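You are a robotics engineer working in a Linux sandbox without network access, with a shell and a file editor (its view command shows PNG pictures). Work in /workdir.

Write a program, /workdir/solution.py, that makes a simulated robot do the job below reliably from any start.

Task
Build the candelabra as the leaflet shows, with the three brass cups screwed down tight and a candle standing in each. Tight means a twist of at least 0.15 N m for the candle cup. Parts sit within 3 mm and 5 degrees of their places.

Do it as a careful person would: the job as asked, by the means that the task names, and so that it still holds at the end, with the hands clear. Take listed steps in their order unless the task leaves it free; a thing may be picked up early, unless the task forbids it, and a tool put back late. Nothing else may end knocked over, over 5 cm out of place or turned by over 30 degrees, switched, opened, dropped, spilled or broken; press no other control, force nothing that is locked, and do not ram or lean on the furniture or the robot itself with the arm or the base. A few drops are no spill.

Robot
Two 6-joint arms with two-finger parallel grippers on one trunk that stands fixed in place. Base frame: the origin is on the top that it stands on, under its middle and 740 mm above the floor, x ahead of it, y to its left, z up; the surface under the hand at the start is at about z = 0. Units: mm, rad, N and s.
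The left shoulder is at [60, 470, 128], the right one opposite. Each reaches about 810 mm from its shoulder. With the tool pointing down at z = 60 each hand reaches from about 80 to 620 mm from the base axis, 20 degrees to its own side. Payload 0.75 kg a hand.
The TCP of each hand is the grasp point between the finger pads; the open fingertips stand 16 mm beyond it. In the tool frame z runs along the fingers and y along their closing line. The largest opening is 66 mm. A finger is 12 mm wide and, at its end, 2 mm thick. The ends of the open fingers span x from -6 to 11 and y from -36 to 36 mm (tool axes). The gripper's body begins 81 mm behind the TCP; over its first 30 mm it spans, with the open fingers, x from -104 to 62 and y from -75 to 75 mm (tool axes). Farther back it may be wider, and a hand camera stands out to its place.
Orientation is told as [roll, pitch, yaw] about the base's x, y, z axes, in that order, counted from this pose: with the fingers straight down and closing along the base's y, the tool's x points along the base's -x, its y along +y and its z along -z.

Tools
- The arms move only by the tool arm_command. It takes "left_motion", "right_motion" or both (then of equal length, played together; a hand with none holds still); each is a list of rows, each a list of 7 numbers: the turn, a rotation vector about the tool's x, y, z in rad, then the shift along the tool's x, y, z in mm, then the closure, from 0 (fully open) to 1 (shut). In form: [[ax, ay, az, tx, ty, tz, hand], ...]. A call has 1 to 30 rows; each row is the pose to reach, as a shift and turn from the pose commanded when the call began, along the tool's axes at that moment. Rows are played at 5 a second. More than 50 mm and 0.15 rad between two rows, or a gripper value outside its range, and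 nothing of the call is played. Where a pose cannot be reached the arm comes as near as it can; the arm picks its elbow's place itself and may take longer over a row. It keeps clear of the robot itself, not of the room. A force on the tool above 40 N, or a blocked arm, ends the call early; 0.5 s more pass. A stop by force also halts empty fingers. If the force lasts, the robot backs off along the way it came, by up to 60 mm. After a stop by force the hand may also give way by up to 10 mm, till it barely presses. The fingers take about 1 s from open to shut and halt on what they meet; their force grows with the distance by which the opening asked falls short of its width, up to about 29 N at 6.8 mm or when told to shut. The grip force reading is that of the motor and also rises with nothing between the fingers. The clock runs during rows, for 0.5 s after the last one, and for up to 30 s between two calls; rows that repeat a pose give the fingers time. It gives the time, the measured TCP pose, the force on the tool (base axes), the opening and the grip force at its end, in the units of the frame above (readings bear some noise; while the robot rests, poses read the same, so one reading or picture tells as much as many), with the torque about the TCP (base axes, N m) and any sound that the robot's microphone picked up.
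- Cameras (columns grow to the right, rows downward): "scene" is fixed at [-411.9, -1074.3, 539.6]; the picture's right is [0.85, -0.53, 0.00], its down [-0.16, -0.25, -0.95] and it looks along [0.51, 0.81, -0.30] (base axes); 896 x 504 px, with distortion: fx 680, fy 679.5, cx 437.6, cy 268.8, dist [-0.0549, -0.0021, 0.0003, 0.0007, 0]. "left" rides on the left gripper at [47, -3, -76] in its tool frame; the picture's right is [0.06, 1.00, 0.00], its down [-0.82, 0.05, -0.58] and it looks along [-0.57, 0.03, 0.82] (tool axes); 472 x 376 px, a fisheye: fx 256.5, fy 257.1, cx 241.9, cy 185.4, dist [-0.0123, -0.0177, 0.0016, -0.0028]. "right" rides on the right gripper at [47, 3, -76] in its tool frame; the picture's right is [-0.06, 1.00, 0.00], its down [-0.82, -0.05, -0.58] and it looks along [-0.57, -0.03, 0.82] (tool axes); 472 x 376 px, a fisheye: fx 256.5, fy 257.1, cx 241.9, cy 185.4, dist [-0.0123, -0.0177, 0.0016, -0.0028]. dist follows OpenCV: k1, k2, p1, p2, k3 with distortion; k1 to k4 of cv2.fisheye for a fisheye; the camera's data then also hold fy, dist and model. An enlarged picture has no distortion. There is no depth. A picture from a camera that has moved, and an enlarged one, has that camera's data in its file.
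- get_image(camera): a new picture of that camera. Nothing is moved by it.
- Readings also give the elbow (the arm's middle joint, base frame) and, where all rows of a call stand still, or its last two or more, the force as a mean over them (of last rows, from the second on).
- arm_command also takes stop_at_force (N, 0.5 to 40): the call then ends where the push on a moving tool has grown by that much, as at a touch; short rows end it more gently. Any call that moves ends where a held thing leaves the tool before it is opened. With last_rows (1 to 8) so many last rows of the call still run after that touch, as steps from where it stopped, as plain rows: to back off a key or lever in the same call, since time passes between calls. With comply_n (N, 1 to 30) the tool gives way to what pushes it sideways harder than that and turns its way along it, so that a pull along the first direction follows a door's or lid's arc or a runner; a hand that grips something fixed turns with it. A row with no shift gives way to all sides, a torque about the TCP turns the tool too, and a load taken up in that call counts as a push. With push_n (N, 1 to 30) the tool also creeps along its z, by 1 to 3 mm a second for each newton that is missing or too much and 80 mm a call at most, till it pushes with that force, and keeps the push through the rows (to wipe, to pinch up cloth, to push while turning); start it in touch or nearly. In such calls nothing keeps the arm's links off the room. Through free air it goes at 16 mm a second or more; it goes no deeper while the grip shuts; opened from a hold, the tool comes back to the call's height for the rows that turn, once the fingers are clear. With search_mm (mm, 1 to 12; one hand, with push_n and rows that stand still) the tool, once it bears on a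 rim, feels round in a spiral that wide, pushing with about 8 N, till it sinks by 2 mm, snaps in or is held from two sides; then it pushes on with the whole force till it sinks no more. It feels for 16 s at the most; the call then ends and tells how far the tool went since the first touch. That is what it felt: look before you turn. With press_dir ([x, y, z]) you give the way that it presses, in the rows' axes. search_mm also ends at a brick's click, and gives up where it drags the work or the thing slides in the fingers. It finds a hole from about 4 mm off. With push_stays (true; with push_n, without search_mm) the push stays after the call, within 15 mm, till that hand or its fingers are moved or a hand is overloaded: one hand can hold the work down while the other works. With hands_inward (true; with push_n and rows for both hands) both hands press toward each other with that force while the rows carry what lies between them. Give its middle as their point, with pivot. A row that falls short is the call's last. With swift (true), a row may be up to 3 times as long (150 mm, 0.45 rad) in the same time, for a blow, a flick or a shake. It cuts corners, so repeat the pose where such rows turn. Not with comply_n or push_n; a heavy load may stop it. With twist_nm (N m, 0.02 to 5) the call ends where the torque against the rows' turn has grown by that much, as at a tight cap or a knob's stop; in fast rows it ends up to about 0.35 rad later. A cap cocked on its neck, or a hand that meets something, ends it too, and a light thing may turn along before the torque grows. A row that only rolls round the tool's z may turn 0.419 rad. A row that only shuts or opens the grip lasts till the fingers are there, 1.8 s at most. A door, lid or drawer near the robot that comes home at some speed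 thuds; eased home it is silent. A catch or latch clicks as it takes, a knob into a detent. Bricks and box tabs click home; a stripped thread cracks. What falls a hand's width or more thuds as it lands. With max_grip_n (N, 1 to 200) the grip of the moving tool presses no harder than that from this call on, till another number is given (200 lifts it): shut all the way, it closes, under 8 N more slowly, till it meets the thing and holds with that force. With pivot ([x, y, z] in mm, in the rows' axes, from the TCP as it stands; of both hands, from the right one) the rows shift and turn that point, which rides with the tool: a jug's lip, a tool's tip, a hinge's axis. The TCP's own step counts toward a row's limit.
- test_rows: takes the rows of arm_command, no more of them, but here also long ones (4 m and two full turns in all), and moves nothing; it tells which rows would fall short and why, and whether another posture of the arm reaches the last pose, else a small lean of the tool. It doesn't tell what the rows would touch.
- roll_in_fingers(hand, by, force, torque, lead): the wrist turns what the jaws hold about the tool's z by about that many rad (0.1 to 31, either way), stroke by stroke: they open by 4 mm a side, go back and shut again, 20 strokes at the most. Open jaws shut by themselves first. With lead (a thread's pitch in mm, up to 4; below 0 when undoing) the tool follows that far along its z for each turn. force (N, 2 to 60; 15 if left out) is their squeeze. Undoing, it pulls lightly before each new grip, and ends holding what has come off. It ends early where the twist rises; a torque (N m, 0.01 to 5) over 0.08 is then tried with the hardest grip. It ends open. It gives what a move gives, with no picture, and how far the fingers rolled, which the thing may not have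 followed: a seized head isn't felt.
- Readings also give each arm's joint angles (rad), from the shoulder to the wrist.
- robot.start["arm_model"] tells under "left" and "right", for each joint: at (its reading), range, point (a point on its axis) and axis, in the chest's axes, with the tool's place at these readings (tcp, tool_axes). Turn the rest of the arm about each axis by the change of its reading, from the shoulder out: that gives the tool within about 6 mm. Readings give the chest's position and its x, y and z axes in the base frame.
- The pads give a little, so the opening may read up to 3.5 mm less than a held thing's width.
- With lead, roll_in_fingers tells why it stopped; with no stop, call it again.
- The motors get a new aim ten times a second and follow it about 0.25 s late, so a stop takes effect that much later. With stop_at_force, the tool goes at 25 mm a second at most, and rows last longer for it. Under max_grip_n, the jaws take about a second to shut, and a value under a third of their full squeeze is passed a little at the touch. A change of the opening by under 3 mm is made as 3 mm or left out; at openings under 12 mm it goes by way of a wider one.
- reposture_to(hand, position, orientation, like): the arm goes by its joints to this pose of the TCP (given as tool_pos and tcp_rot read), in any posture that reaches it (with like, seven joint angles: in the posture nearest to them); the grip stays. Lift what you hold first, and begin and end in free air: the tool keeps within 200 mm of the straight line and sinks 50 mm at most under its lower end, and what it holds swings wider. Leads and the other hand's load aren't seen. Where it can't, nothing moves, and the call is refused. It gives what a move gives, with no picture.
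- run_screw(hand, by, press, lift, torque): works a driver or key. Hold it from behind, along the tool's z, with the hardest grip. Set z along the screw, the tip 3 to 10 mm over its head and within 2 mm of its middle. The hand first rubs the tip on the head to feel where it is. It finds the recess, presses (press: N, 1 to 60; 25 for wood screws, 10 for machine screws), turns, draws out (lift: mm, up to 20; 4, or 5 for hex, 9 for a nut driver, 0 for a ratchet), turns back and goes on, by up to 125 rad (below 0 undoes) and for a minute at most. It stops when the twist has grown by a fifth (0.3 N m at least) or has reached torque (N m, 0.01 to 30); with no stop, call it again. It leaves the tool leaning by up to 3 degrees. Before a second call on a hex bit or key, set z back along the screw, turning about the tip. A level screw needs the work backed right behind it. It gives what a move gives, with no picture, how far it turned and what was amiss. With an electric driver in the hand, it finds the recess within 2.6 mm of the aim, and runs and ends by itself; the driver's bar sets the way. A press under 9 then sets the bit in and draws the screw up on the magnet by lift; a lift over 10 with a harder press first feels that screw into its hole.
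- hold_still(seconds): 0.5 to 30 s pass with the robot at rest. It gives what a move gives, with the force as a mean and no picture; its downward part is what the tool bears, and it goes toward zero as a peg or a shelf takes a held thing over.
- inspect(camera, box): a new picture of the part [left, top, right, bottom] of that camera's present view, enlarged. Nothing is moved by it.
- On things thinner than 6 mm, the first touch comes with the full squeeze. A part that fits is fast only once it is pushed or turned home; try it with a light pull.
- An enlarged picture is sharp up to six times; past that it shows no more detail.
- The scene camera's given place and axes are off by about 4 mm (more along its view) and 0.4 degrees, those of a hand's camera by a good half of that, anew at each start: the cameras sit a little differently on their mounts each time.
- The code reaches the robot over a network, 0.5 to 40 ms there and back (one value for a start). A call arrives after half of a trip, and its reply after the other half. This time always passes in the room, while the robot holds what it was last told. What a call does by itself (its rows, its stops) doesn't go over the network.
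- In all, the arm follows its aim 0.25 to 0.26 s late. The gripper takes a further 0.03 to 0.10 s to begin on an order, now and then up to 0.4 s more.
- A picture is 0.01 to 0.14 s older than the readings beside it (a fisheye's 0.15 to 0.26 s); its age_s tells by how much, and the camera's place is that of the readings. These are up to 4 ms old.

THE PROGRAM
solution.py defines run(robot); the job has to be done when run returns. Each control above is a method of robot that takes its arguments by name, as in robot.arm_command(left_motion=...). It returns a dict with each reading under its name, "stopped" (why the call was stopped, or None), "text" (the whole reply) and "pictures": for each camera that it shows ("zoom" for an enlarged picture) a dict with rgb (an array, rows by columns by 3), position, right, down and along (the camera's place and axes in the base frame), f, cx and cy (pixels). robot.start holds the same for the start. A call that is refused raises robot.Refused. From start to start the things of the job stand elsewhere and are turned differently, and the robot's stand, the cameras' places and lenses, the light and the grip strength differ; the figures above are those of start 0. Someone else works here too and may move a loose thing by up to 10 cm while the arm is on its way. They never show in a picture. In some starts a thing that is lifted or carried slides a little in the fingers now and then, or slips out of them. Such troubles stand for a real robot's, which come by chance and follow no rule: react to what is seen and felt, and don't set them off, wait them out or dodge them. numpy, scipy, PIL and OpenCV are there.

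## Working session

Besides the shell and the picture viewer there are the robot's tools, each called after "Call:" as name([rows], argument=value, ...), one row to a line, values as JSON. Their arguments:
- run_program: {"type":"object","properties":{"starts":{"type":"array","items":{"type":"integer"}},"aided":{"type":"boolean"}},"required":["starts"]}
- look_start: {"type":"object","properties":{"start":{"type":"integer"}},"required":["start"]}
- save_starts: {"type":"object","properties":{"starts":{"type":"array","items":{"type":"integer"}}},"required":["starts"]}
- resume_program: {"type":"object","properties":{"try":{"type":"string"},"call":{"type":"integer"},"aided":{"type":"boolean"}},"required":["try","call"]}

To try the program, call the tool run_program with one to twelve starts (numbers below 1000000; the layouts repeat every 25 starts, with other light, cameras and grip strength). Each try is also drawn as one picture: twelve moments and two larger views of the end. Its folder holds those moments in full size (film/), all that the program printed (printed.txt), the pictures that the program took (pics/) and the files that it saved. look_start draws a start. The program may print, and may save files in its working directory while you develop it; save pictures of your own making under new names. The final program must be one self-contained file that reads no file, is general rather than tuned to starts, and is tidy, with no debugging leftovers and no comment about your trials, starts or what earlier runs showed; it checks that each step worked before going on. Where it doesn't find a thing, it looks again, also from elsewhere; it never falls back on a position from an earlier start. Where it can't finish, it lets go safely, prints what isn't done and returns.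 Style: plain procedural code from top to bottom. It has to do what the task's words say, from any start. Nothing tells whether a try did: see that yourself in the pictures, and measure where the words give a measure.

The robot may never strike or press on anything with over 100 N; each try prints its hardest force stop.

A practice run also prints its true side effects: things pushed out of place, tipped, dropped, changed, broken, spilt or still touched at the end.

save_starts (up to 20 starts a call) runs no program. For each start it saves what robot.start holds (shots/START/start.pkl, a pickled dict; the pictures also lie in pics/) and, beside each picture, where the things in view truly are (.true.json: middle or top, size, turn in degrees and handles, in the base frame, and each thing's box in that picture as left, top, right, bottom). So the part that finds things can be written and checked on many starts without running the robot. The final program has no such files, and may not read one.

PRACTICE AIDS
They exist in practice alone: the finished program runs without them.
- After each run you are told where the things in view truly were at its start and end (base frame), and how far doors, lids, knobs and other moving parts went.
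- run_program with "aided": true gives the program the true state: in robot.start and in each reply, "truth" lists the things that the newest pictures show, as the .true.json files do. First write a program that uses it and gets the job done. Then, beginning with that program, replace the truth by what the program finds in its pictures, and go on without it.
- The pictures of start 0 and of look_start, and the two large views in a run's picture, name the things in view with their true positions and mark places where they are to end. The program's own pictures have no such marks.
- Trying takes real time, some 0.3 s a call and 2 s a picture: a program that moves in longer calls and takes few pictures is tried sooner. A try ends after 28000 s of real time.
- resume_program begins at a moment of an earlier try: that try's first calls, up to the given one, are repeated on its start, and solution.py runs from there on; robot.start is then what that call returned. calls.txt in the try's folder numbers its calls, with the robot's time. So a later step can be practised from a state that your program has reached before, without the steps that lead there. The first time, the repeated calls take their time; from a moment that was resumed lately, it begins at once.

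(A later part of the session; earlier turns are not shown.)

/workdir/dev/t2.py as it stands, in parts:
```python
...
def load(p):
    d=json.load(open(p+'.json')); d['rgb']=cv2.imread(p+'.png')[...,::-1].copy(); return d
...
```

```bash
cd /workdir; cat dev/dbg.py; grep -n 'DEV' dev/p*.py | head -60; grep -h 'candle' runs/033_start46/log.txt | tail -20
```

```text
# ---------------------------------------------------------------- DEV
import pickle
np.set_printoptions(precision=1, suppress=True, linewidth=200)
LOG = open('log.txt', 'w', buffering=1)


def log(*a):
    print(*a, file=LOG)


DEV = dict(n=0, wide=[], follow=[], views=[], pics=True, truth=None, t=0, calls=0, last=0)
NAMES = {'candelabra foot': ('foot', 83), 'china stem': ('stem', 37.5), 'brass collar': ('collar', 7), 'brass arm': ('arm', 2), 'drip pan': ('pan', 6.5), 'candle cup': ('cup', 18), 'dinner candle': ('candle', 70)}


def truth_of(thing):
    place, axes = pose_of(thing)
    best = None
    for t in DEV['truth'] or []:
        if NAMES.get(t['name'], (0,))[0] == thing['kind']:
            d = place + axes[:, 2] * NAMES[t['name']][1] - t['centre']
            if best is None or np.linalg.norm(d) < np.linalg.norm(best[0]):
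                best = d, t
    return '' if best is None else f" err{best[0]} true{best[1]['centre']} tilt{best[1].get('tilt')}/{np.degrees(np.arccos(np.clip(axes[2, 2], -1, 1))):.0f} yaw{best[1].get('yaw')}"


def trace(what, *a):
    if what == 'note':
        log(f"[{DEV['t']:.0f}]", *a)
    if what == 'sent':
        hand, reply = a
        DEV['t'] = reply['t']
        DEV.setdefault('keys', set(reply))
        new = [k for k in set(reply) - DEV['keys'] if not any(w in k for w in ('mean', 'joints allow', 'stopped in', 'truth', 'pictures', 'stops so far', 'out of reach'))]
        if new:
            log('NEWKEY', {k: str(reply[k])[:80] for k in new})
        if reply['stopped'] or not reply['text'].startswith('t:'):
            log(f"[{DEV['t']:.0f}] !!", reply['stopped'], '|', reply['text'].split('t: ')[0][:400])
    if what == 'rolled':
        hand = a[0]
        r, side = hand['reply'], hand['side']
        log(f"[{DEV['t']:.0f}] rolled q5 {hand['joints'][5]:.2f} tcp{pose_of(hand)[0]} aim-read{hand['aim'][0] - r[side + '_tool_pos']} F{r[side + '_ft_force']} tw{twist(hand, 1):.2f} gap{hand['gap']} grip{r[side + '_grip_force']}")
    if what == 'follow':
        hand, goal, cmd, way, touching = a
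        DEV['follow'].append((hand['side'], DEV['t'], goal, cmd, way, hand['joints'].copy(), touching, len(carried(hand))))
    if what == 'wide':
        hand, picture, station = a
        DEV['wide'].append(dict(side=hand['side'], tint=hand['tint'], camera=pose_of(hand['camera']), station=station, truth=DEV['truth'], others=[(o['kind'], *pose_of(o)) for o in things],
                                pic=dict(f=picture['f'], cx=picture['cx'], cy=picture['cy'], png=cv2.imencode('.png', picture['rgb'])[1])))
    if what == 'close':
        hand, picture, thing, middle = a
        DEV.setdefault('close', []).append(dict(side=hand['side'], tint=hand['tint'], camera=pose_of(hand['camera']), middle=middle, kind=thing['kind'], truth=DEV['truth'], n=DEV['n'],
                                others=[(o['kind'], *pose_of(o)) for o in things],
                                pic=dict(f=picture['f'], cx=picture['cx'], cy=picture['cy'], png=cv2.imencode('.png', picture['rgb'])[1])))
    if what == 'see':
        hand, thing, picture, found, good = a
        DEV['n'] += 1
        place, axes = pose_of(thing)
        s = f"[{DEV['t']:.0f}]  see#{DEV['n']} {hand['side'][0]} {thing['kind']} {'ok' if good else 'NO'}"
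        if found:
            s += f" q{found['quality']:.2f} s{found['surprise']:.0f} sh{found['share']:.1f} mv{found['move'][:3]}{np.degrees(found['move'][3:])} d{np.linalg.norm(found['place']):.0f}"
        log(s + truth_of(thing))
        if picture and DEV['pics']:
            im = picture['rgb'].copy()
            im[~picture['clear']] = im[~picture['clear']] // 2 + np.uint8([0, 0, 40])
            for u, h in zip(found['at'], found['hits']) if found else ():
                cv2.circle(im, tuple(np.int32(u * 16)), 14, (0, 255, 0) if h > .5 else (255, 0, 0), -1, cv2.LINE_AA, 4)
            cv2.imwrite(f"v{DEV['n']:03d}.jpg", im[::-1, ::-1, ::-1])
            if found:
                DEV['views'].append(dict(n=DEV['n'], kind=thing['kind'], side=hand['side'], held=thing['on'] is hand, good=good, tint=hand['tint'], sunk=thing['sunk'],
                                         pic=dict(f=picture['f'], cx=picture['cx'], cy=picture['cy'], png=cv2.imencode('.png', picture['rgb'])[1]),
                                         place=found['place'] - found['axes'] @ found['point'], axes=found['axes'], quality=found['quality'],
                                         others=[(o['kind'], *relative(o, hand['camera'])[:2]) for o in things if o is not thing]))


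class Spy:
    def __init__(self, robot):
        self.robot, self.start, self.Refused = robot, robot.start, robot.Refused
        DEV['truth'] = robot.start.get('truth')

    def __getattr__(self, name):
        def call(**k):
            r = getattr(self.robot, name)(**k)
            DEV['calls'] += 1
            DEV['last'] = r.get('t')
            if r.get('truth'):
                DEV['truth'] = r['truth']
            return r
        return call


def dev_save():
    pickle.dump(dict(follow=DEV['follow'], views=DEV['views'], wide=DEV['wide'], close=DEV.get('close')), open('dev.pkl', 'wb'))
    for side, hand in hands.items():
        log(side, 'offsets', hand['error'][:6] * 1e3, hand['error'][12:], 'cam', hand['camera']['place'] - hand['mount'][0])
    for thing in things:
        place, axes = pose_of(thing)
        log(thing['kind'], place, np.degrees(axes[:2, 2]))


def checkpoint(label):
    state['robot'].hold_still(seconds=0.5)
    log(f"=== {label}: call {DEV['calls']} t {DEV['last']}")
    pickle.dump((label, {k: v for k, v in state.items() if k != 'robot'}, hands, things, DEV['calls'], DEV['truth']), open(f"ck_{DEV['last']:.1f}.pkl", 'wb'))


def restore(robot):
    import glob
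    import os
    if robot.start['t'] < 1:
        return None
    path = max(glob.glob(f"/workdir/runs/*/ck_{robot.start['t']:.1f}.pkl"), key=os.path.getmtime)
    label, s, h, t, DEV['calls'], truth = pickle.load(open(path, 'rb'))
    state.update(s, robot=Spy(robot)); hands.update(h); things[:] = t
    DEV['truth'] = truth
    log('restored', path, label)
    return label
dev/p3.py:185:                hits=hits, at=at[use],  #DEV
dev/p3.py:286:    trace('see', hand, thing, picture, found, good)  #DEV
dev/p4.py:154:        trace('sent', hand, reply)  #DEV
dev/p4.py:199:    trace('follow', hand, path[-1], commands[-1], way, touching)  #DEV
dev/p4.py:277:                trace('note', 'way', margin, len(way), [round(room) for _, room in ends])  #DEV
dev/p5.py:104:        score = options[0][0]  #DEV
dev/p5.py:110:            trace('note', f'try {thing["kind"]} {score:.2f} at {place.round()} {axes[:, 2]}')  #DEV
dev/p5.py:174:    trace('close', hand, picture, thing, middle)  #DEV
dev/p5.py:181:        trace('see', hand, thing, picture, found, False)  #DEV
dev/p5.py:202:            trace('note', f'examine {thing["kind"]} {score:.2f} at {middle.round()} {axes[:, 2]}')  #DEV
dev/p5.py:228:        trace('wide', hand, picture, station)  #DEV
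dev/p5.py:296:    trace('wide', hand, picture, station)  #DEV
dev/p5.py:308:    trace('note', 'leaflet', len(edge), front, -90 - np.degrees(np.arctan(slope)), [t for t in DEV['truth'] or () if t['name'] == 'leaflet'])  #DEV
dev/p5_old.py:60:        trace('note', f'try {thing["kind"]} {score:.2f} at {place.round()}')  #DEV
dev/p5_old.py:85:        trace('wide', hand, picture, station)  #DEV
dev/p6.py:95:    trace('note', f'grip {thing["kind"]} q{quarters(thing)} cost {best[0]:.1f}', best[1] and np.degrees(np.arccos(-best[1][1][2, 2])))  #DEV
dev/p6.py:105:        trace('note', '   home', miss, np.degrees(turn_of(axes @ wanted_axes.T)))  #DEV
dev/p6.py:182:    trace('note', 'gap', hand['gap'], hand['reply'][hand['side'] + '_grip_force'])  #DEV
dev/p6.py:189:    trace('note', 'hold', thing['place'] - hold[0], np.degrees(turn_of(thing['axes'] @ hold[1].T)))  #DEV
dev/p6.py:199:    trace('note', 'hold', thing['place'] - hold[0], np.degrees(turn_of(thing['axes'] @ hold[1].T)))  #DEV
dev/p6.py:352:        trace('note', '  offset', place - point(tip), np.degrees(relative(thing, host)[1][:2, 2]), hand['reply'][hand['side'] + '_ft_force'])  #DEV
dev/p6.py:402:        trace('note', 'RETRY')  #DEV
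dev/p6.py:409:                miss()  #DEV
dev/p6.py:411:        miss()  #DEV
dev/p6.py:426:    trace('note', 'placed', thing['kind'], thing['place'] - seat, np.degrees(thing['axes'][:2, 2]), thing['fitted'])  #DEV
dev/p6.py:449:    trace('rolled', hand)  #DEV
dev/p6.py:473:    trace('note', f'felt {best:.3f} in {_ + 1} steps, drift {np.linalg.norm(pose_of(hand)[0] - start):.1f}, gap {gap} {hand["gap"]}')  #DEV
dev/p6.py:499:            trace('rolled', hand)  #DEV
dev/p6.py:508:            trace('note', 'caught', relative(cup, host)[0] - seat)  #DEV
dev/p6.py:585:            trace('note', 'TROUBLE', trouble)  #DEV
dev/p6_old.py:67:    trace('note', f'grip {thing["kind"]} cost {best[0]:.1f}', best[1] and np.degrees(np.arccos(-best[1][1][2, 2])))  #DEV
dev/p6_old.py:76:        trace('note', '   home', miss, np.degrees(turn_of(axes @ wanted_axes.T)))  #DEV
dev/p6_old.py:134:    trace('note', 'gap', hand['gap'], hand['reply'][hand['side'] + '_grip_force'])  #DEV
dev/p6_old.py:141:    trace('note', 'hold', thing['place'] - hold[0], np.degrees(turn_of(thing['axes'] @ hold[1].T)))  #DEV
dev/p6_old.py:146:    trace('note', 'hold', thing['place'] - hold[0], np.degrees(turn_of(thing['axes'] @ hold[1].T)))  #DEV
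dev/p6_old.py:166:            trace('note', 'TROUBLE', trouble)  #DEV
dev/p6_old.py:216:        trace('note', '  offset', place - point(tip), np.degrees(relative(thing, host)[1][:2, 2]), hand['reply'][hand['side'] + '_ft_force'])  #DEV
dev/p6_old.py:261:        trace('note', 'RETRY')  #DEV
dev/p6_old.py:268:                miss()  #DEV
dev/p6_old.py:270:        miss()  #DEV
dev/p6_old.py:282:    trace('note', 'placed', thing['kind'], thing['place'] - seat, np.degrees(thing['axes'][:2, 2]))  #DEV
dev/p6_old.py:307:    trace('rolled', hand)  #DEV
dev/p6_old.py:329:    trace('note', f'felt {best:.3f} in {_ + 1} steps, drift {np.linalg.norm(pose_of(hand)[0] - start):.1f}, gap {gap} {hand["gap"]}')  #DEV
dev/p6_old.py:348:            trace('note', 'caught', relative(cup, host)[0] - seat)  #DEV
dev/p6_old.py:366:        trace('rolled', hand)  #DEV
dev/p7.py:54:            trace('note', 'TROUBLE', trouble)  #DEV
[1047]  see#288 r candle ok q0.92 s0 sh1.0 mv[-0.3 -0.2  0.2][-0.  0.  0.] d135 err[-9.8 -2.5  0.5] true[415.0, -405.0, 78.0] tilt0/0 yaw180.0
[1049]  see#289 r candle ok q0.91 s0 sh1.0 mv[-0.1  0.  -0. ][0. 0. 0.] d105 err[-9.8 -2.5  0.5] true[415.0, -405.0, 78.0] tilt0/0 yaw180.0
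[1051]  see#290 r candle ok q0.92 s0 sh0.6 mv[-0.   0.1  0.1][-0.1  0.   0.1] d81 err[-9.8 -2.5  0.5] true[415.0, -405.0, 78.0] tilt0/0 yaw180.0
[1053]  see#291 r candle ok q0.86 s0 sh0.4 mv[-0.7  0.3 -0.1][-0.3  0.1  0.2] d80 err[-8.5 -2.3  0.3] true[414.0, -405.0, 78.0] tilt0/0 yaw180.0
[1056]  see#292 r candle ok q0.91 s0 sh0.5 mv[ 0.  -0.1 -0.2][ 0.2 -0.  -0. ] d80 err[-10.  -2.   1.] true[413.0, -406.0, 109.0] tilt0/0 yaw179.0
[1065]  see#293 r candle ok q0.90 s0 sh0.7 mv[0.1 0.2 0.2][ 0.2 -0.  -0.1] d80 err[-6.1 -1.2 -0.3] true[186.0, 18.0, 281.0] tilt0/0 yaw-25.0
[1068]  see#298 r candle ok q0.92 s0 sh0.6 mv[ 0.  -0.1  0.1][ 0. -0. -0.] d80 err[-6.6 -0.6  0.2] true[185.0, 11.0, 265.0] tilt2/2 yaw-25.0
[1072]  see#300 r candle ok q0.93 s0 sh0.7 mv[ 0.  -0.1  0. ][ 0. -0. -0.] d80 err[-6.7 -0.8  0. ] true[185.0, 14.0, 254.0] tilt1/0 yaw-25.0
[1076]  see#302 r candle ok q0.88 s0 sh0.7 mv[ 0.   0.5 -0.1][ 0. -0. -0.] d80 err[-6.3 -0.3 -0.8] true[185.0, 17.0, 242.0] tilt0/1 yaw-25.0
[1084]  see#305 r candle ok q0.90 s1 sh1.0 mv[ 0.1 -0.8  2.4][ 1.1 -0.  -0. ] d117 err[-6.9 -2.1  1.6] true[185.0, 17.0, 227.0] tilt0/0 yaw-25.0
[1084] placed candle [ 0.1  0.  -1.1] [ 0.8 -0.5] True
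[1093]  see#310 r candle ok q0.93 s0 sh1.0 mv[-0.5 -0.9  0.4][-0.1 -0.  -0.1] d228 err[-6.8 -1.5  0.1] true[353.0, 81.0, 227.0] tilt0/0 yaw-51.0
[1093] placed candle [-0.1 -0.2 -0.6] [-0.1  0.2] True
[1103]  see#315 r candle ok q0.93 s1 sh0.9 mv[ 0.1 -1.9  2.8][ 0.4 -0.  -0. ] d236 err[-6.9 -1.8  1.4] true[185.0, 17.0, 227.0] tilt0/0 yaw-25.0
[1103] placed candle [ 0.   0.  -0.9] [ 0.  -0.1] True
[1112]  see#320 r candle ok q0.92 s1 sh1.0 mv[ 0.5 -1.5  2.5][ 0.7 -0.1 -0.1] d233 err[-7.1 -3.1  0.8] true[269.0, 50.0, 243.0] tilt0/0 yaw-51.0
[1112] placed candle [ 0.   0.1 -0.6] [0.2 0. ] True
candle [346.3  78.6 156.5] [0.1 0.2]
candle [177.6  14.8 157.2] [0.  0.1]
candle [261.4  47.2 173.2] [0.  0.2]
```

```bash
cd /workdir; grep -h 'placed candle' -B1 runs/*/log.txt | grep 'see#' | grep -o 'tilt[0-9]*/[0-9]*' | sort | uniq -c; cat > dev/probe.py <<'EOF'


def run(robot):
    def show(label, reply):
        print(label, 't', reply.get('t'), 'tcp', reply.get('right_tool_pos'), 'F', reply.get('right_ft_force'), 'gap', reply.get('right_finger_gap'))
        for t in reply.get('truth') or ():
            if t['name'] in ('dinner candle', 'candle cup', 'candelabra foot'):
                print('   ', t['name'], t['centre'], 'tilt', t.get('tilt'), 'yaw', t.get('yaw'))
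    show('start', robot.start)
    show('pic', robot.get_image(camera='scene'))
EOF
cp dev/probe.py solution.py
```

```text
    104 tilt0/0
      1 tilt0/2
```

Call:
resume_program(try="037_start119", call=903, aided=true)

```text
start 119: the program ran to its end; ended at 1094 s after 1 calls; force stops 0; side effects: cand candle is still touched; picture: runs/038_start119/film.png
truly, at the start (base frame, mm): candelabra foot middle [224.0, 141.0, 83.0], turned -126.0 degrees; china stem middle [195.0, -200.0, 50.0], turned 180.0 degrees; brass collar middle [214.0, -325.0, 19.0], turned 169.0 degrees; brass arm middle [270.0, -260.0, 42.0], turned -90.0 degrees; drip pan middle [198.0, 485.0, 19.0], turned 180.0 degrees; dinner candle middle [365.0, -235.0, 78.0], turned 180.0 degrees; drip pan middle [222.0, 383.0, 19.0], turned 178.0 degrees; dinner candle middle [365.0, -295.0, 78.0], turned 180.0 degrees; drip pan middle [198.0, 315.0, 19.0], turned 180.0 degrees; dinner candle middle [365.0, -355.0, 78.0], turned 180.0 degrees; candle cup middle [282.0, 485.0, 30.0], turned 180.0 degrees; candle cup middle [282.0, 400.0, 30.0], turned 180.0 degrees; candle cup middle [282.0, 315.0, 30.0], turned 180.0 degrees; leaflet middle [484.0, 345.0, 133.0], turned -105.0 degrees
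truly, at the end (base frame, mm): candelabra foot middle [244.0, 40.0, 83.0], turned 154.0 degrees; china stem middle [244.0, 39.0, 72.0], turned -117.0 degrees; brass collar middle [244.0, 39.0, 116.0], turned -62.0 degrees; brass arm middle [244.0, 40.0, 125.0], turned 27.0 degrees; drip pan middle [324.0, 80.0, 143.0], turned 57.0 degrees; dinner candle middle [324.0, 81.0, 227.0], turned -72.0 degrees; drip pan middle [164.0, -1.0, 143.0], turned 30.0 degrees; dinner candle middle [241.0, 34.0, 243.0], turned -61.0 degrees; drip pan middle [244.0, 40.0, 159.0], turned 52.0 degrees; candle cup middle [324.0, 81.0, 160.0], turned 139.0 degrees; candle cup middle [164.0, -1.0, 160.0], turned 150.0 degrees; candle cup middle [244.0, 40.0, 176.0], turned 3.0 degrees; leaflet middle [484.0, 345.0, 133.0], turned -105.0 degrees; jar medallion middle [160.0, 700.0, 16.0], turned -90.0 degrees
start t 1093.7 tcp [246.3, 30.4, 233.5] F [-0.9, -1.8, 4.1] gap 18.9
    candelabra foot [244.0, 40.0, 83.0] tilt 0 yaw 154.0
    dinner candle [324.0, 81.0, 227.0] tilt 0 yaw -72.0
    dinner candle [241.0, 34.0, 243.0] tilt 7 yaw -61.0
    dinner candle [365.0, -355.0, 78.0] tilt 0 yaw 180.0
    candle cup [324.0, 81.0, 160.0] tilt 0 yaw 139.0
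    candle cup [164.0, -1.0, 160.0] tilt 0 yaw 150.0
    candle cup [244.0, 40.0, 176.0] tilt 0 yaw 3.0
pic t None tcp None F None gap None
    candelabra foot [244.0, 40.0, 83.0] tilt 0 yaw 154.0
    dinner candle [324.0, 81.0, 227.0] tilt 0 yaw -72.0
    dinner candle [241.0, 34.0, 243.0] tilt 7 yaw -61.0
    dinner candle [365.0, -355.0, 78.0] tilt 0 yaw 180.0
    candle cup [324.0, 81.0, 160.0] tilt 0 yaw 139.0
    candle cup [164.0, -1.0, 160.0] tilt 0 yaw 150.0
    candle cup [244.0, 40.0, 176.0] tilt 0 yaw 3.0
```

```bash
cd /workdir; cp dev/final_v2.py solution.py; for r in runs/033_start*; do grep -E 'offset \[|placed' $r/log.txt | grep -B3 'placed candle' | grep -v '^--' | head -12 | cut -c1-110; echo; done | head -130
```

```text
[992]   offset [ 0.8  1.4 -8. ] [-0.4  0.8] [9.3, 18.5, 3.7]
[992]   offset [ 0.8  1.4 -8. ] [-0.4  0.8] [9.3, 18.5, 3.7]
[994]   offset [  1.2   1.5 -21.8] [0.4 0. ] [-5.2, -9.1, 1.9]
[998] placed candle [-0.  -0.1 -1.2] [ 0.6 -0.5] True
[1033]   offset [  0.4   2.1 -10.6] [-0.7  0.4] [4.2, 15.1, 4.0]
[1033]   offset [  0.4   2.1 -10.6] [-0.7  0.4] [4.2, 15.1, 4.0]
[1035]   offset [  0.5   2.3 -21.9] [ 0.1 -0.1] [-3.4, -11.0, 1.3]
[1038] placed candle [ 0.2  0.2 -1.3] [ 0.9 -0.4] True
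[1079]   offset [ -0.    2.2 -13.2] [-0.3  0.4] [3.8, 13.3, 3.2]
[1079]   offset [ -0.    2.2 -13.2] [-0.3  0.4] [3.8, 13.3, 3.2]
[1080]   offset [  0.5   2.7 -22.4] [ 0.3 -0. ] [-1.5, -6.3, 3.4]
[1084] placed candle [ 0.1  0.  -1.1] [ 0.8 -0.5] True

[994]   offset [  0.6   1.5 -12.8] [-0.2  0.1] [8.9, 18.7, 3.0]
[994]   offset [  0.6   1.5 -12.8] [-0.2  0.1] [8.9, 18.7, 3.0]
[996]   offset [  0.7   2.3 -22.2] [ 0.1 -0.4] [-3.9, -9.5, 0.8]
[1000] placed candle [ 0.1 -0.  -0.5] [ 0.4 -0.8] True
[1038]   offset [  0.6   1.3 -11.2] [0.3 0.5] [5.7, 17.7, 4.4]
[1038]   offset [  0.6   1.3 -11.2] [0.3 0.5] [5.7, 17.7, 4.4]
[1040]   offset [  0.9   1.8 -22.6] [-0.1 -0.4] [-2.5, -5.2, 2.3]
[1044] placed candle [-0.  -0.1 -1.4] [-0.3 -0.8] True
[1081]   offset [  0.4   2.3 -14.1] [-0.2  0.4] [2.4, 12.5, 2.8]
[1081]   offset [  0.4   2.3 -14.1] [-0.2  0.4] [2.4, 12.5, 2.8]
[1083]   offset [  0.5   2.8 -23.1] [ 0.4 -0.3] [-1.3, -3.9, 1.2]
[1086] placed candle [ 0.1 -0.  -0.9] [ 0.7 -0.8] True

[1032]   offset [ 0.2  2.2 -8.6] [-0.4  0.4] [9.6, 16.9, 3.6]
[1032]   offset [ 0.2  2.2 -8.6] [-0.4  0.4] [9.6, 16.9, 3.6]
[1034]   offset [  0.7   3.  -22.6] [ 0.  -0.6] [-7.6, -12.9, -1.8]
[1038] placed candle [ 0.2  0.1 -0.7] [ 0.5 -0.7] True
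[1083]   offset [  1.    2.3 -12.6] [0.2 0.3] [6.1, 16.8, 3.9]
[1083]   offset [  1.    2.3 -12.6] [0.2 0.3] [6.1, 16.8, 3.9]
[1085]   offset [  1.    2.3 -22.5] [-0.1 -0.4] [-2.3, -7.6, 2.9]
[1088] placed candle [-0.1 -0.1 -0.9] [-0.4 -0.9] True
[1131]   offset [ -0.    1.8 -13.6] [-0.1  0. ] [3.0, 13.6, 3.1]
[1131]   offset [ -0.    1.8 -13.6] [-0.1  0. ] [3.0, 13.6, 3.1]
[1132]   offset [ -0.1   1.8 -23. ] [ 0.5 -0.4] [-0.3, -4.4, 3.8]
[1136] placed candle [ 0.1  0.1 -1. ] [ 0.6 -0.3] True

[1032]   offset [  1.    2.4 -16.3] [-0.  -0.4] [9.0, 17.5, 1.6]
[1032]   offset [  1.    2.4 -16.3] [-0.  -0.4] [9.0, 17.5, 1.6]
[1034]   offset [  1.2   2.4 -22.4] [ 0.  -0.6] [-2.4, -4.8, 4.1]
[1038] placed candle [ 0.2  0.  -1.2] [ 0.2 -0.5] True
[1079]   offset [ 0.7  1.1 -5.9] [-0.1  0.9] [5.9, 14.6, 6.5]
[1079]   offset [ 0.7  1.1 -5.9] [-0.1  0.9] [5.9, 14.6, 6.5]
[1081]   offset [  1.7   1.6 -22.5] [ 0.4 -0.9] [-3.6, -9.5, 1.3]
[1085] placed candle [-0.3 -0.1 -1.4] [ 0.1 -1.2] True
[1127]   offset [  0.6   2.2 -13.1] [-0.3 -0.1] [1.6, 12.7, 2.2]
[1127]   offset [  0.6   2.2 -13.1] [-0.3 -0.1] [1.6, 12.7, 2.2]
[1129]   offset [  0.9   2.8 -22.8] [ 0.6 -0.6] [-0.2, -1.9, 3.6]
[1132] placed candle [ 0.1  0.1 -1.2] [ 0.9 -0.3] True

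[1065]   offset [  0.    0.3 -10.7] [-0.3  0. ] [8.6, 17.2, 3.7]
[1065]   offset [  0.    0.3 -10.7] [-0.3  0. ] [8.6, 17.2, 3.7]
[1068]   offset [ -0.1   0.2 -21.9] [ 0.6 -0.2] [-2.4, -5.4, 3.0]
[1071] placed candle [ 0.1  0.1 -0.5] [ 0.9 -0.3] True
[1111]   offset [  0.1   1.5 -12.2] [0.5 0.5] [6.0, 14.9, 5.1]
[1111]   offset [  0.1   1.5 -12.2] [0.5 0.5] [6.0, 14.9, 5.1]
[1113]   offset [ -0.1   1.7 -22.7] [-0.2 -0.4] [0.0, -3.8, 4.7]
[1116] placed candle [ 0.  -0.1 -1. ] [-0.7 -1.1] True
[1157]   offset [ -0.3   2.7 -11. ] [-0.6  0. ] [3.4, 13.6, 4.1]
[1157]   offset [ -0.3   2.7 -11. ] [-0.6  0. ] [3.4, 13.6, 4.1]
[1159]   offset [ -0.3   2.3 -23.3] [ 0.8 -0.4] [-1.3, -6.4, 3.4]
[1163] placed candle [ 0.1  0.2 -1.1] [ 0.6 -0.2] True

[1025]   offset [  1.2   2.8 -11.3] [-0.7  0.4] [10.1, 17.5, 3.9]
[1025]   offset [  1.2   2.8 -11.3] [-0.7  0.4] [10.1, 17.5, 3.9]
[1027]   offset [  1.2   2.7 -21.5] [ 0.3 -0. ] [-1.8, -3.8, 3.5]
[1031] placed candle [ 0.  -0.1 -0.9] [ 1.1 -0.4] True
[1071]   offset [ 0.6  0.9 -8.3] [0.9 0.4] [5.3, 14.4, 4.5]
[1071]   offset [ 0.6  0.9 -8.3] [0.9 0.4] [5.3, 14.4, 4.5]
[1073]   offset [  1.    2.  -21.9] [ 0.2 -0.4] [-3.3, -10.3, 2.9]
[1076] placed candle [-0.  -0.1 -1.3] [-1.3 -0.9] True
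[1112]   offset [  0.4   1.9 -11. ] [-0.6  0.5] [3.4, 13.8, 3.3]
[1112]   offset [  0.4   1.9 -11. ] [-0.6  0.5] [3.4, 13.8, 3.3]
[1114]   offset [  0.1   2.4 -22.2] [ 0.3 -0.1] [-2.1, -4.2, 5.3]
[1117] placed candle [ 0.1  0.  -0.9] [ 0.9 -0.8] True

[1058]   offset [  0.8   2.1 -12.3] [0.1 0.3] [9.1, 16.1, 2.5]
[1058]   offset [  0.8   2.1 -12.3] [0.1 0.3] [9.1, 16.1, 2.5]
[1061]   offset [  0.7   1.8 -21.9] [ 0.1 -0.8] [-6.0, -12.2, -0.8]
[1064] placed candle [ 0.2 -0.1 -0.8] [ 0.  -0.7] True
[1105]   offset [  0.6   1.6 -12.3] [0.3 0.3] [6.1, 16.2, 4.2]
[1105]   offset [  0.6   1.6 -12.3] [0.3 0.3] [6.1, 16.2, 4.2]
[1107]   offset [  1.    2.1 -22.4] [ 0.2 -0.5] [0.4, 0.9, 6.5]
[1110] placed candle [ 0.1 -0.1 -1. ] [-0.1 -1.1] True
[1150]   offset [  0.4   2.1 -12.1] [-0.1  0.3] [4.3, 14.0, 3.7]
[1150]   offset [  0.4   2.1 -12.1] [-0.1  0.3] [4.3, 14.0, 3.7]
[1152]   offset [  0.5   2.2 -22.6] [ 0.6 -0.2] [-1.6, -7.6, 2.6]
[1155] placed candle [ 0.1  0.1 -1. ] [ 0.4 -0.4] True

[1056]   offset [  1.7   1.7 -10.4] [-0.3  0.4] [7.7, 16.9, 4.0]
[1056]   offset [  1.7   1.7 -10.4] [-0.3  0.4] [7.7, 16.9, 4.0]
[1059]   offset [  2.    1.8 -22.2] [ 0.  -0.5] [-5.6, -10.3, 0.5]
[1062] placed candle [ 0.1 -0.1 -0.6] [ 0.1 -1. ] True
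[1105]   offset [  0.6   0.8 -10.5] [-0.1  0.3] [5.5, 15.7, 4.8]
[1105]   offset [  0.6   0.8 -10.5] [-0.1  0.3] [5.5, 15.7, 4.8]
[1107]   offset [  1.    1.6 -22.6] [-0.  -0.8] [-3.1, -8.6, 0.3]
[1110] placed candle [ 0.2 -0.1 -1. ] [ 0.2 -1.3] True
[1151]   offset [  1.2   1.8 -12.1] [-0.7  0.5] [3.6, 13.2, 3.4]
[1151]   offset [  1.2   1.8 -12.1] [-0.7  0.5] [3.6, 13.2, 3.4]
[1153]   offset [  1.8   2.  -22.5] [ 0.2 -0.5] [-1.5, -4.8, 4.1]
[1157] placed candle [-0.  -0.1 -0.9] [ 0.3 -0.6] True

[1104]   offset [  0.5   0.4 -19.2] [-0.1 -0.2] [-6.1, -11.3, -2.2]
[1104]   offset [  0.5   0.4 -19.2] [-0.1 -0.2] [-6.1, -11.3, -2.2]
[1104]   offset [  0.8   0.8 -20.5] [-0.  -0.2] [-3.4, -6.1, 3.8]
[1108] placed candle [ 0.1 -0.  -0.5] [ 0.7 -1. ] True
[1151]   offset [  1.3   2.6 -12.8] [-0.4  0.5] [5.4, 14.9, 4.7]
[1151]   offset [  1.3   2.6 -12.8] [-0.4  0.5] [5.4, 14.9, 4.7]
[1152]   offset [  1.2   2.6 -22.2] [0.5 0. ] [-2.5, -5.4, 2.5]
[1156] placed candle [ 0.1 -0.1 -1.2] [ 0.9 -0.4] True
[1195]   offset [  1.    2.7 -12. ] [-0.9  0. ] [4.7, 13.8, 3.3]
[1195]   offset [  1.    2.7 -12. ] [-0.9  0. ] [4.7, 13.8, 3.3]
[1197]   offset [  0.9   2.3 -22.3] [0.2 0.3] [-3.2, -8.7, 2.7]
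[1201] placed candle [ 0.   0.1 -1.1] [0.6 0.1] True

[998]   offset [  0.6   1.2 -15.7] [0.2 0.1] [2.5, 3.8, 4.3]
[998]   offset [  0.6   1.2 -15.7] [0.2 0.1] [2.5, 3.8, 4.3]
[999]   offset [  0.5   1.4 -21.2] [ 0.3 -0.3] [-2.9, -9.1, -1.0]
[1002] placed candle [ 0.2 -0.  -0.8] [ 0.4 -1. ] True
[1040]   offset [ 0.1  0.4 -7.5] [0.5 0.7] [5.1, 12.2, 4.0]
[1040]   offset [ 0.1  0.4 -7.5] [0.5 0.7] [5.1, 12.2, 4.0]
[1042]   offset [  0.1   1.  -22.4] [ 0.  -0.7] [-2.3, -6.0, 5.0]
[1045] placed candle [ 0.1 -0.2 -1.1] [-0.3 -1.1] True
[1086]   offset [  0.8   2.2 -11.6] [-0.   0.6] [3.5, 13.4, 3.0]
[1086]   offset [  0.8   2.2 -11.6] [-0.   0.6] [3.5, 13.4, 3.0]
[1088]   offset [  0.1   2.9 -22.9] [-0.1 -0.5] [0.4, -1.2, 2.7]
[1091] placed candle [ 0.4  0.  -0.9] [ 0.2 -0.9] True
```

```bash
cd /workdir; grep '===' runs/033_start*/log.txt | grep candles; ls runs/033_start46/*.pkl; sed -n 335,430p dev/p6.py; cat dev/p7.py | sed -n 1,100p; cat dev/ed.py
```

```text
runs/033_start46/log.txt:=== s_candles: call 805 t 941.4
runs/033_start47/log.txt:=== s_candles: call 807 t 942.2
runs/033_start48/log.txt:=== s_candles: call 813 t 980.5
runs/033_start49/log.txt:=== s_candles: call 875 t 981.0
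runs/033_start50/log.txt:=== s_candles: call 858 t 1012.0
runs/033_start51/log.txt:=== s_candles: call 869 t 977.6
runs/033_start53/log.txt:=== s_candles: call 898 t 1011.3
runs/033_start56/log.txt:=== s_candles: call 891 t 1005.3
runs/033_start58/log.txt:=== s_candles: call 923 t 1052.6
runs/033_start59/log.txt:=== s_candles: call 798 t 949.9
runs/033_start46/ck_1.1.pkl
runs/033_start46/ck_142.9.pkl
runs/033_start46/ck_287.2.pkl
runs/033_start46/ck_408.4.pkl
runs/033_start46/ck_941.4.pkl
runs/033_start46/dev.pkl
def lower_onto(hand, thing, host, seat, tip, spins):
    """Brings the held thing over a seat of the host and lowers it past the tip that stands this high above the seat."""
    def point(height):
        return point_of(host, seat + UP * height)

    pose = best_placing(hand, thing, hold_of(thing), [(point(0), axes) for axes in spins], tip + 30)[1]
    if pose is None:
        raise Stuck('there is no room to place the %s' % thing['kind'])

    def goal(height):
        return tool_for(hold_of(thing), point(height), pose[1])

    def miss():
        """How high the thing is over the tip, and how far beside it the shoulder alone would lower it."""
        place = pose_of(thing)[0]
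        way = slopes_at(hand, place)[:, 1]
        height = (place - point(tip))[2]
        trace('note', '  offset', place - point(tip), np.degrees(relative(thing, host)[1][:2, 2]), hand['reply'][hand['side'] + '_ft_force'])  #DEV
        return height, place - way * height / way[2] - point(tip)

    def look():
        see(hand, host, seat + UP * (tip - 5), 25)
        find(hand, thing)

    def centre(tolerance):
        for _ in range(6):
            aside = miss()[1] + drift
            if np.linalg.norm(aside) < tolerance:
                break
            nudge(hand, pose_of(thing)[0], -aside, [0, 1], [3, 4])

    def sink(height, touching=False):
        nudge(hand, pose_of(thing)[0], UP * (height - miss()[0]), [2], [1], touching=touching)

    tcp, tool = goal(tip + 30)
    go_to(hand, joints_for(hand, tcp - tool[:, 0] * {'pan': 42, 'cup': 15}.get(thing['kind'], 0), tool))
    allow_slip(thing, 0.6)
    find(hand, thing)
    look_at_frame(hand)
    find(hand, host, seat + UP * (tip - 5), 25)
    drift = np.zeros(3)
    for _ in range(5):
        for _ in range(4):
            q = joints_for(hand, *goal(tip))
            if q is None:
                raise Stuck('the place of the %s is out of reach' % thing['kind'])
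            q[1] += 13 / slopes_at(hand, point(tip))[2, 1]
            follow(hand, [q], 12)
            height, aside = miss()
            if np.linalg.norm(aside) < 3 and abs(height - 13) < 4:
                break
        look()
        centre(1.2)
        for _ in range(4):
            if miss()[0] < 6:
                break
            sink(4)
        look()
        centre(0.5)
        sink(-4 if thing['kind'] == 'cup' else -8, True)
        allow_slip(thing, 1)
        allow_nudges(0.5)
        look()
        height, aside = miss()
        if height < (-0.6 if thing['kind'] == 'cup' else -2.5):
            break
        drift += 0.7 * unit(aside)
        trace('note', 'RETRY')  #DEV
    else:
        raise Stuck('the %s does not go on' % thing['kind'])
    if thing['kind'] != 'cup':
        if tip > 15:
            for height in np.linspace(tip - 8, 4, 2 + int(tip / 40))[1:]:
                glide(hand, *goal(height), 8)
                miss()  #DEV
        sink(-tip - 2, True)
        miss()  #DEV


def check_seat(hand, thing, host, seat):
    """Looks how far a part that was let go is off its seat, and notes whether it is fitted; a cup is once its thread has caught."""
    play = 0.025 if thing['kind'] == 'candle' else 0.008
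    axes = pose_of(host)[1].T @ pose_of(thing)[1]
    allow_nudges()
    settle(thing, host, seat, about_z(np.arctan2(axes[1, 0], axes[0, 0])), [0.4, 0.4, 2, play, play, 0.1])
    forget(thing)
    things.append(thing)
    thing['fitted'] = True
    look_at_frame(hand)
    off = np.linalg.norm(thing['place'] - seat) if sighted(hand, thing) else np.inf
    thing['fitted'] = bool(off < (5.8 if thing['kind'] == 'cup' else 2.8))
    trace('note', 'placed', thing['kind'], thing['place'] - seat, np.degrees(thing['axes'][:2, 2]), thing['fitted'])  #DEV
    return off


PITCH = 1.25


# ---------------------------------------------------------------- the job

# Where both hands reach the candelabra, and how its arm is turned so that both ends lie about as far from either shoulder.
SITE, ARM_YAW = np.array([262.0, 45, 0]), 0.44


def find_kit(foot, stem, collar, arm, pans, cups, candles):
    """Finds the parts, and learns from them how each arm differs from its readings."""
    left, right = hands['left'], hands['right']
    for_left, for_right = pans + cups, [stem, arm, collar] + candles
    for hand in (left, right):
        shift_by(hand, UP * (320 - pose_of(hand)[0][2]))
    park(right)
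    survey(left, [foot], [(260, 120), (330, 60), (180, 120), (260, 220), (260, 0), (380, 160)])
    calibrate(left, pose_of(foot)[0] + UP * 60, 260, [(0, 0, 1.4), (0.6, 0.5, 0), (-0.6, 0.5, 0)])
    survey(left, for_left, [(265, 375), (300, 430), (200, 330), (200, 460), (300, 300), (265, 375)])
    note_leaflet(left, cups)
    calibrate(left, np.mean([pose_of(thing)[0] for thing in for_left], 0), 200, [(0, 0, 1.4), (0, 0, -1.4)])
    stations = [(305, -295), (370, -310), (200, -350), (300, -180), (220, -220), (400, -400), (305, -295)]
    survey(right, [stem], stations)
    calibrate(right, pose_of(stem)[0] + UP * 35, 230, [(0, 0, 1.4), (0.6, 0.5, 0), (-0.6, 0.5, 0)])
    survey(right, for_right, stations)
    calibrate(right, np.mean([pose_of(thing)[0] for thing in for_right], 0), 200, [(0, 0, 1.4), (0, 0, -1.4)])
    note_boards(arm, cups, candles)


def place_foot(foot):
    """The left hand carries the foot by its rod to the site, until the right hand finds it there."""
    left, right = hands['left'], hands['right']
    targets = [(SITE, axes) for axes in SPINS]
    for attempt in range(6):
        try:
            change_to(left)
            if attempt and not carried(left):
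                set_fingers(left, open_gap(foot))
                back_off(left)
                find_again(left, foot)
            if np.linalg.norm(pose_of(foot)[0] - SITE) > 15 and not carried(left):
                fetch(left, foot, targets, 25)
            if carried(left):
                put_down(left, foot, targets)
                find(left, foot)
            change_to(right)
            find_candelabra(right)
            calibrate(right, point_of(foot, UP * 60), 200, [(0.6, 0.6, 0.7), (-0.6, 0.6, -0.7)])
            find(right, foot)
            if np.linalg.norm(pose_of(foot)[0] - SITE) < 28:
                foot['fitted'] = True
                return
        except (Stuck, state['robot'].Refused) as trouble:
            print('Setback:', trouble)
            trace('note', 'TROUBLE', trouble)  #DEV
    raise Stuck('the foot could not be brought to where both hands reach it')


def next_of(group):
    """The waiting part of a group that lies nearest to the middle of the table."""
    return min((thing for thing in group if not thing['fitted']), key=lambda thing: abs(thing['place'][1]))


def clear_hands():
    """Sets down whatever is still held, and takes the hands away."""
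    for hand in sorted(hands.values(), key=lambda hand: hand is not state['working']):
        for _ in range(3):
            try:
                stand_by(hand)
                break
            except (Stuck, state['robot'].Refused) as trouble:
                print('Setback:', trouble)
def sub(path, old, new):
    path = '/workdir/dev/' + path
    s = open(path).read()
    assert s.count(old) == 1, (path, old, s.count(old))
    open(path, 'w').write(s.replace(old, new))
def between(path, start, end, new):
    path = '/workdir/dev/' + path
    s = open(path).read()
    assert s.count(start) == 1, (path, start, s.count(start))
    i = s.index(start); j = len(s) if end is None else s.index(end, i)
    open(path, 'w').write(s[:i] + new + s[j:])
```

```bash
cd /workdir; cp dev/probe.py solution.py; python3 - <<'EOF'
import json
for n in (940,944,945,949,950,958,959,964,965,966):
    d=json.load(open(f'runs/037_start119/pics/{n}_zoom.json'))
    print(n, d.get('position'), d.get('along'))
EOF
```

```text
940 [216.4, -44.3, 322.8] [0.3631, 0.8667, -0.3423]
944 [214.9, -48.9, 305.2] [0.3726, 0.8688, -0.3259]
945 [214.9, -49.0, 305.3] [0.3726, 0.8688, -0.3259]
949 [215.2, -47.0, 294.1] [0.3695, 0.8647, -0.3403]
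950 [215.2, -47.0, 294.0] [0.3695, 0.8647, -0.3404]
958 [215.6, -45.1, 281.4] [0.3681, 0.8615, -0.3496]
959 [215.6, -45.1, 281.3] [0.3681, 0.8615, -0.3498]
964 [207.7, -65.6, 308.3] [0.3417, 0.8431, -0.4154]
965 [207.7, -65.7, 308.4] [0.3417, 0.8431, -0.4152]
966 [207.6, -65.7, 308.5] [0.3417, 0.8433, -0.4149]
```

Call:
resume_program(try="037_start119", call=901, aided=true)

```text
start 119: the program ran to its end; ended at 1091 s after 1 calls; force stops 0; side effects: cand candle is still touched; cand candle does not stay where it was left; picture: runs/039_start119/film.png
truly, at the start (base frame, mm): candelabra foot middle [224.0, 141.0, 83.0], turned -126.0 degrees; china stem middle [195.0, -200.0, 50.0], turned 180.0 degrees; brass collar middle [214.0, -325.0, 19.0], turned 169.0 degrees; brass arm middle [270.0, -260.0, 42.0], turned -90.0 degrees; drip pan middle [198.0, 485.0, 19.0], turned 180.0 degrees; dinner candle middle [365.0, -235.0, 78.0], turned 180.0 degrees; drip pan middle [222.0, 383.0, 19.0], turned 178.0 degrees; dinner candle middle [365.0, -295.0, 78.0], turned 180.0 degrees; drip pan middle [198.0, 315.0, 19.0], turned 180.0 degrees; dinner candle middle [365.0, -355.0, 78.0], turned 180.0 degrees; candle cup middle [282.0, 485.0, 30.0], turned 180.0 degrees; candle cup middle [282.0, 400.0, 30.0], turned 180.0 degrees; candle cup middle [282.0, 315.0, 30.0], turned 180.0 degrees; leaflet middle [484.0, 345.0, 133.0], turned -105.0 degrees
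truly, at the end (base frame, mm): candelabra foot middle [244.0, 40.0, 83.0], turned 154.0 degrees; china stem middle [244.0, 39.0, 72.0], turned -117.0 degrees; brass collar middle [244.0, 39.0, 116.0], turned -62.0 degrees; brass arm middle [244.0, 40.0, 125.0], turned 27.0 degrees; drip pan middle [324.0, 80.0, 143.0], turned 57.0 degrees; dinner candle middle [324.0, 81.0, 227.0], turned -72.0 degrees; drip pan middle [164.0, -1.0, 143.0], turned 30.0 degrees; dinner candle middle [242.0, 36.0, 256.0], turned -58.0 degrees; drip pan middle [244.0, 40.0, 159.0], turned 52.0 degrees; candle cup middle [324.0, 81.0, 160.0], turned 139.0 degrees; candle cup middle [164.0, -1.0, 160.0], turned 150.0 degrees; candle cup middle [244.0, 40.0, 176.0], turned 3.0 degrees; leaflet middle [484.0, 345.0, 133.0], turned -105.0 degrees; jar medallion middle [160.0, 700.0, 16.0], turned -90.0 degrees
start t 1091.2 tcp [247.0, 30.5, 245.3] F [0.3, 2.9, 4.6] gap 18.9
    candelabra foot [244.0, 40.0, 83.0] tilt 0 yaw 154.0
    dinner candle [324.0, 81.0, 227.0] tilt 0 yaw -72.0
    dinner candle [242.0, 36.0, 256.0] tilt 3 yaw -58.0
    dinner candle [365.0, -355.0, 78.0] tilt 0 yaw 180.0
    candle cup [324.0, 81.0, 160.0] tilt 0 yaw 139.0
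    candle cup [164.0, -1.0, 160.0] tilt 0 yaw 150.0
    candle cup [244.0, 40.0, 176.0] tilt 0 yaw 3.0
pic t None tcp None F None gap None
    candelabra foot [244.0, 40.0, 83.0] tilt 0 yaw 154.0
    dinner candle [324.0, 81.0, 227.0] tilt 0 yaw -72.0
    dinner candle [242.0, 36.0, 256.0] tilt 3 yaw -58.0
    dinner candle [365.0, -355.0, 78.0] tilt 0 yaw 180.0
    candle cup [324.0, 81.0, 160.0] tilt 0 yaw 139.0
    candle cup [164.0, -1.0, 160.0] tilt 0 yaw 150.0
    candle cup [244.0, 40.0, 176.0] tilt 0 yaw 3.0
```

Call:
resume_program(try="037_start119", call=902, aided=true)

```text
start 119: the program ran to its end; ended at 1093 s after 1 calls; force stops 0; side effects: cand candle is still touched; picture: runs/040_start119/film.png
truly, at the start (base frame, mm): candelabra foot middle [224.0, 141.0, 83.0], turned -126.0 degrees; china stem middle [195.0, -200.0, 50.0], turned 180.0 degrees; brass collar middle [214.0, -325.0, 19.0], turned 169.0 degrees; brass arm middle [270.0, -260.0, 42.0], turned -90.0 degrees; drip pan middle [198.0, 485.0, 19.0], turned 180.0 degrees; dinner candle middle [365.0, -235.0, 78.0], turned 180.0 degrees; drip pan middle [222.0, 383.0, 19.0], turned 178.0 degrees; dinner candle middle [365.0, -295.0, 78.0], turned 180.0 degrees; drip pan middle [198.0, 315.0, 19.0], turned 180.0 degrees; dinner candle middle [365.0, -355.0, 78.0], turned 180.0 degrees; candle cup middle [282.0, 485.0, 30.0], turned 180.0 degrees; candle cup middle [282.0, 400.0, 30.0], turned 180.0 degrees; candle cup middle [282.0, 315.0, 30.0], turned 180.0 degrees; leaflet middle [484.0, 345.0, 133.0], turned -105.0 degrees
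truly, at the end (base frame, mm): candelabra foot middle [244.0, 40.0, 83.0], turned 154.0 degrees; china stem middle [244.0, 39.0, 72.0], turned -117.0 degrees; brass collar middle [244.0, 39.0, 116.0], turned -62.0 degrees; brass arm middle [244.0, 40.0, 125.0], turned 27.0 degrees; drip pan middle [324.0, 80.0, 143.0], turned 57.0 degrees; dinner candle middle [324.0, 81.0, 227.0], turned -72.0 degrees; drip pan middle [164.0, -1.0, 143.0], turned 30.0 degrees; dinner candle middle [241.0, 33.0, 243.0], turned -61.0 degrees; drip pan middle [244.0, 40.0, 159.0], turned 52.0 degrees; dinner candle middle [365.0, -355.0, 78.0], turned 180.0 degrees; candle cup middle [324.0, 81.0, 160.0], turned 139.0 degrees; candle cup middle [164.0, -1.0, 160.0], turned 150.0 degrees; candle cup middle [244.0, 40.0, 176.0], turned 3.0 degrees; leaflet middle [484.0, 345.0, 133.0], turned -105.0 degrees; jar medallion middle [160.0, 700.0, 16.0], turned -90.0 degrees
start t 1092.5 tcp [246.2, 30.1, 233.6] F [-3.6, -6.8, -3.0] gap 18.9
    candelabra foot [244.0, 40.0, 83.0] tilt 0 yaw 154.0
    dinner candle [324.0, 81.0, 227.0] tilt 0 yaw -72.0
    dinner candle [241.0, 33.0, 243.0] tilt 7 yaw -61.0
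    dinner candle [365.0, -355.0, 78.0] tilt 0 yaw 180.0
    candle cup [324.0, 81.0, 160.0] tilt 0 yaw 139.0
    candle cup [164.0, -1.0, 160.0] tilt 0 yaw 150.0
    candle cup [244.0, 40.0, 176.0] tilt 0 yaw 3.0
pic t None tcp None F None gap None
    candelabra foot [244.0, 40.0, 83.0] tilt 0 yaw 154.0
    dinner candle [324.0, 81.0, 227.0] tilt 0 yaw -72.0
    dinner candle [241.0, 33.0, 243.0] tilt 7 yaw -61.0
    dinner candle [365.0, -355.0, 78.0] tilt 0 yaw 180.0
    candle cup [324.0, 81.0, 160.0] tilt 0 yaw 139.0
    candle cup [164.0, -1.0, 160.0] tilt 0 yaw 150.0
    candle cup [244.0, 40.0, 176.0] tilt 0 yaw 3.0
```

Call:
resume_program(try="037_start119", call=908, aided=true)

```text
start 119: the program ran to its end; ended at 1098 s after 1 calls; force stops 0; side effects: none; picture: runs/041_start119/film.png
truly, at the start (base frame, mm): candelabra foot middle [224.0, 141.0, 83.0], turned -126.0 degrees; china stem middle [195.0, -200.0, 50.0], turned 180.0 degrees; brass collar middle [214.0, -325.0, 19.0], turned 169.0 degrees; brass arm middle [270.0, -260.0, 42.0], turned -90.0 degrees; drip pan middle [198.0, 485.0, 19.0], turned 180.0 degrees; dinner candle middle [365.0, -235.0, 78.0], turned 180.0 degrees; drip pan middle [222.0, 383.0, 19.0], turned 178.0 degrees; dinner candle middle [365.0, -295.0, 78.0], turned 180.0 degrees; drip pan middle [198.0, 315.0, 19.0], turned 180.0 degrees; dinner candle middle [365.0, -355.0, 78.0], turned 180.0 degrees; candle cup middle [282.0, 485.0, 30.0], turned 180.0 degrees; candle cup middle [282.0, 400.0, 30.0], turned 180.0 degrees; candle cup middle [282.0, 315.0, 30.0], turned 180.0 degrees; leaflet middle [484.0, 345.0, 133.0], turned -105.0 degrees
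truly, at the end (base frame, mm): candelabra foot middle [244.0, 40.0, 83.0], turned 154.0 degrees; china stem middle [244.0, 39.0, 72.0], turned -117.0 degrees; brass collar middle [244.0, 39.0, 116.0], turned -62.0 degrees; brass arm middle [244.0, 40.0, 125.0], turned 27.0 degrees; drip pan middle [324.0, 80.0, 143.0], turned 57.0 degrees; dinner candle middle [324.0, 81.0, 227.0], turned -72.0 degrees; drip pan middle [164.0, -1.0, 143.0], turned 30.0 degrees; dinner candle middle [241.0, 34.0, 243.0], turned -61.0 degrees; drip pan middle [244.0, 40.0, 159.0], turned 52.0 degrees; dinner candle middle [365.0, -355.0, 78.0], turned 180.0 degrees; candle cup middle [324.0, 81.0, 160.0], turned 139.0 degrees; candle cup middle [164.0, -1.0, 160.0], turned 150.0 degrees; candle cup middle [244.0, 40.0, 176.0], turned 3.0 degrees; leaflet middle [484.0, 345.0, 133.0], turned -105.0 degrees; jar medallion middle [160.0, 700.0, 16.0], turned -90.0 degrees
start t 1097.8 tcp [236.6, 8.1, 266.8] F [0.3, 1.7, -4.1] gap 33.0
    candelabra foot [244.0, 40.0, 83.0] tilt 0 yaw 154.0
    dinner candle [324.0, 81.0, 227.0] tilt 0 yaw -72.0
    dinner candle [241.0, 34.0, 243.0] tilt 6 yaw -61.0
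    dinner candle [365.0, -355.0, 78.0] tilt 0 yaw 180.0
    candle cup [324.0, 81.0, 160.0] tilt 0 yaw 139.0
    candle cup [164.0, -1.0, 160.0] tilt 0 yaw 150.0
    candle cup [244.0, 40.0, 176.0] tilt 0 yaw 3.0
pic t None tcp None F None gap None
    candelabra foot [244.0, 40.0, 83.0] tilt 0 yaw 154.0
    dinner candle [324.0, 81.0, 227.0] tilt 0 yaw -72.0
    dinner candle [241.0, 34.0, 243.0] tilt 6 yaw -61.0
    dinner candle [365.0, -355.0, 78.0] tilt 0 yaw 180.0
    candle cup [324.0, 81.0, 160.0] tilt 0 yaw 139.0
    candle cup [164.0, -1.0, 160.0] tilt 0 yaw 150.0
    candle cup [244.0, 40.0, 176.0] tilt 0 yaw 3.0
```

```bash
cd /workdir; cp dev/final_v2.py solution.py
```

```text
(no output)
```

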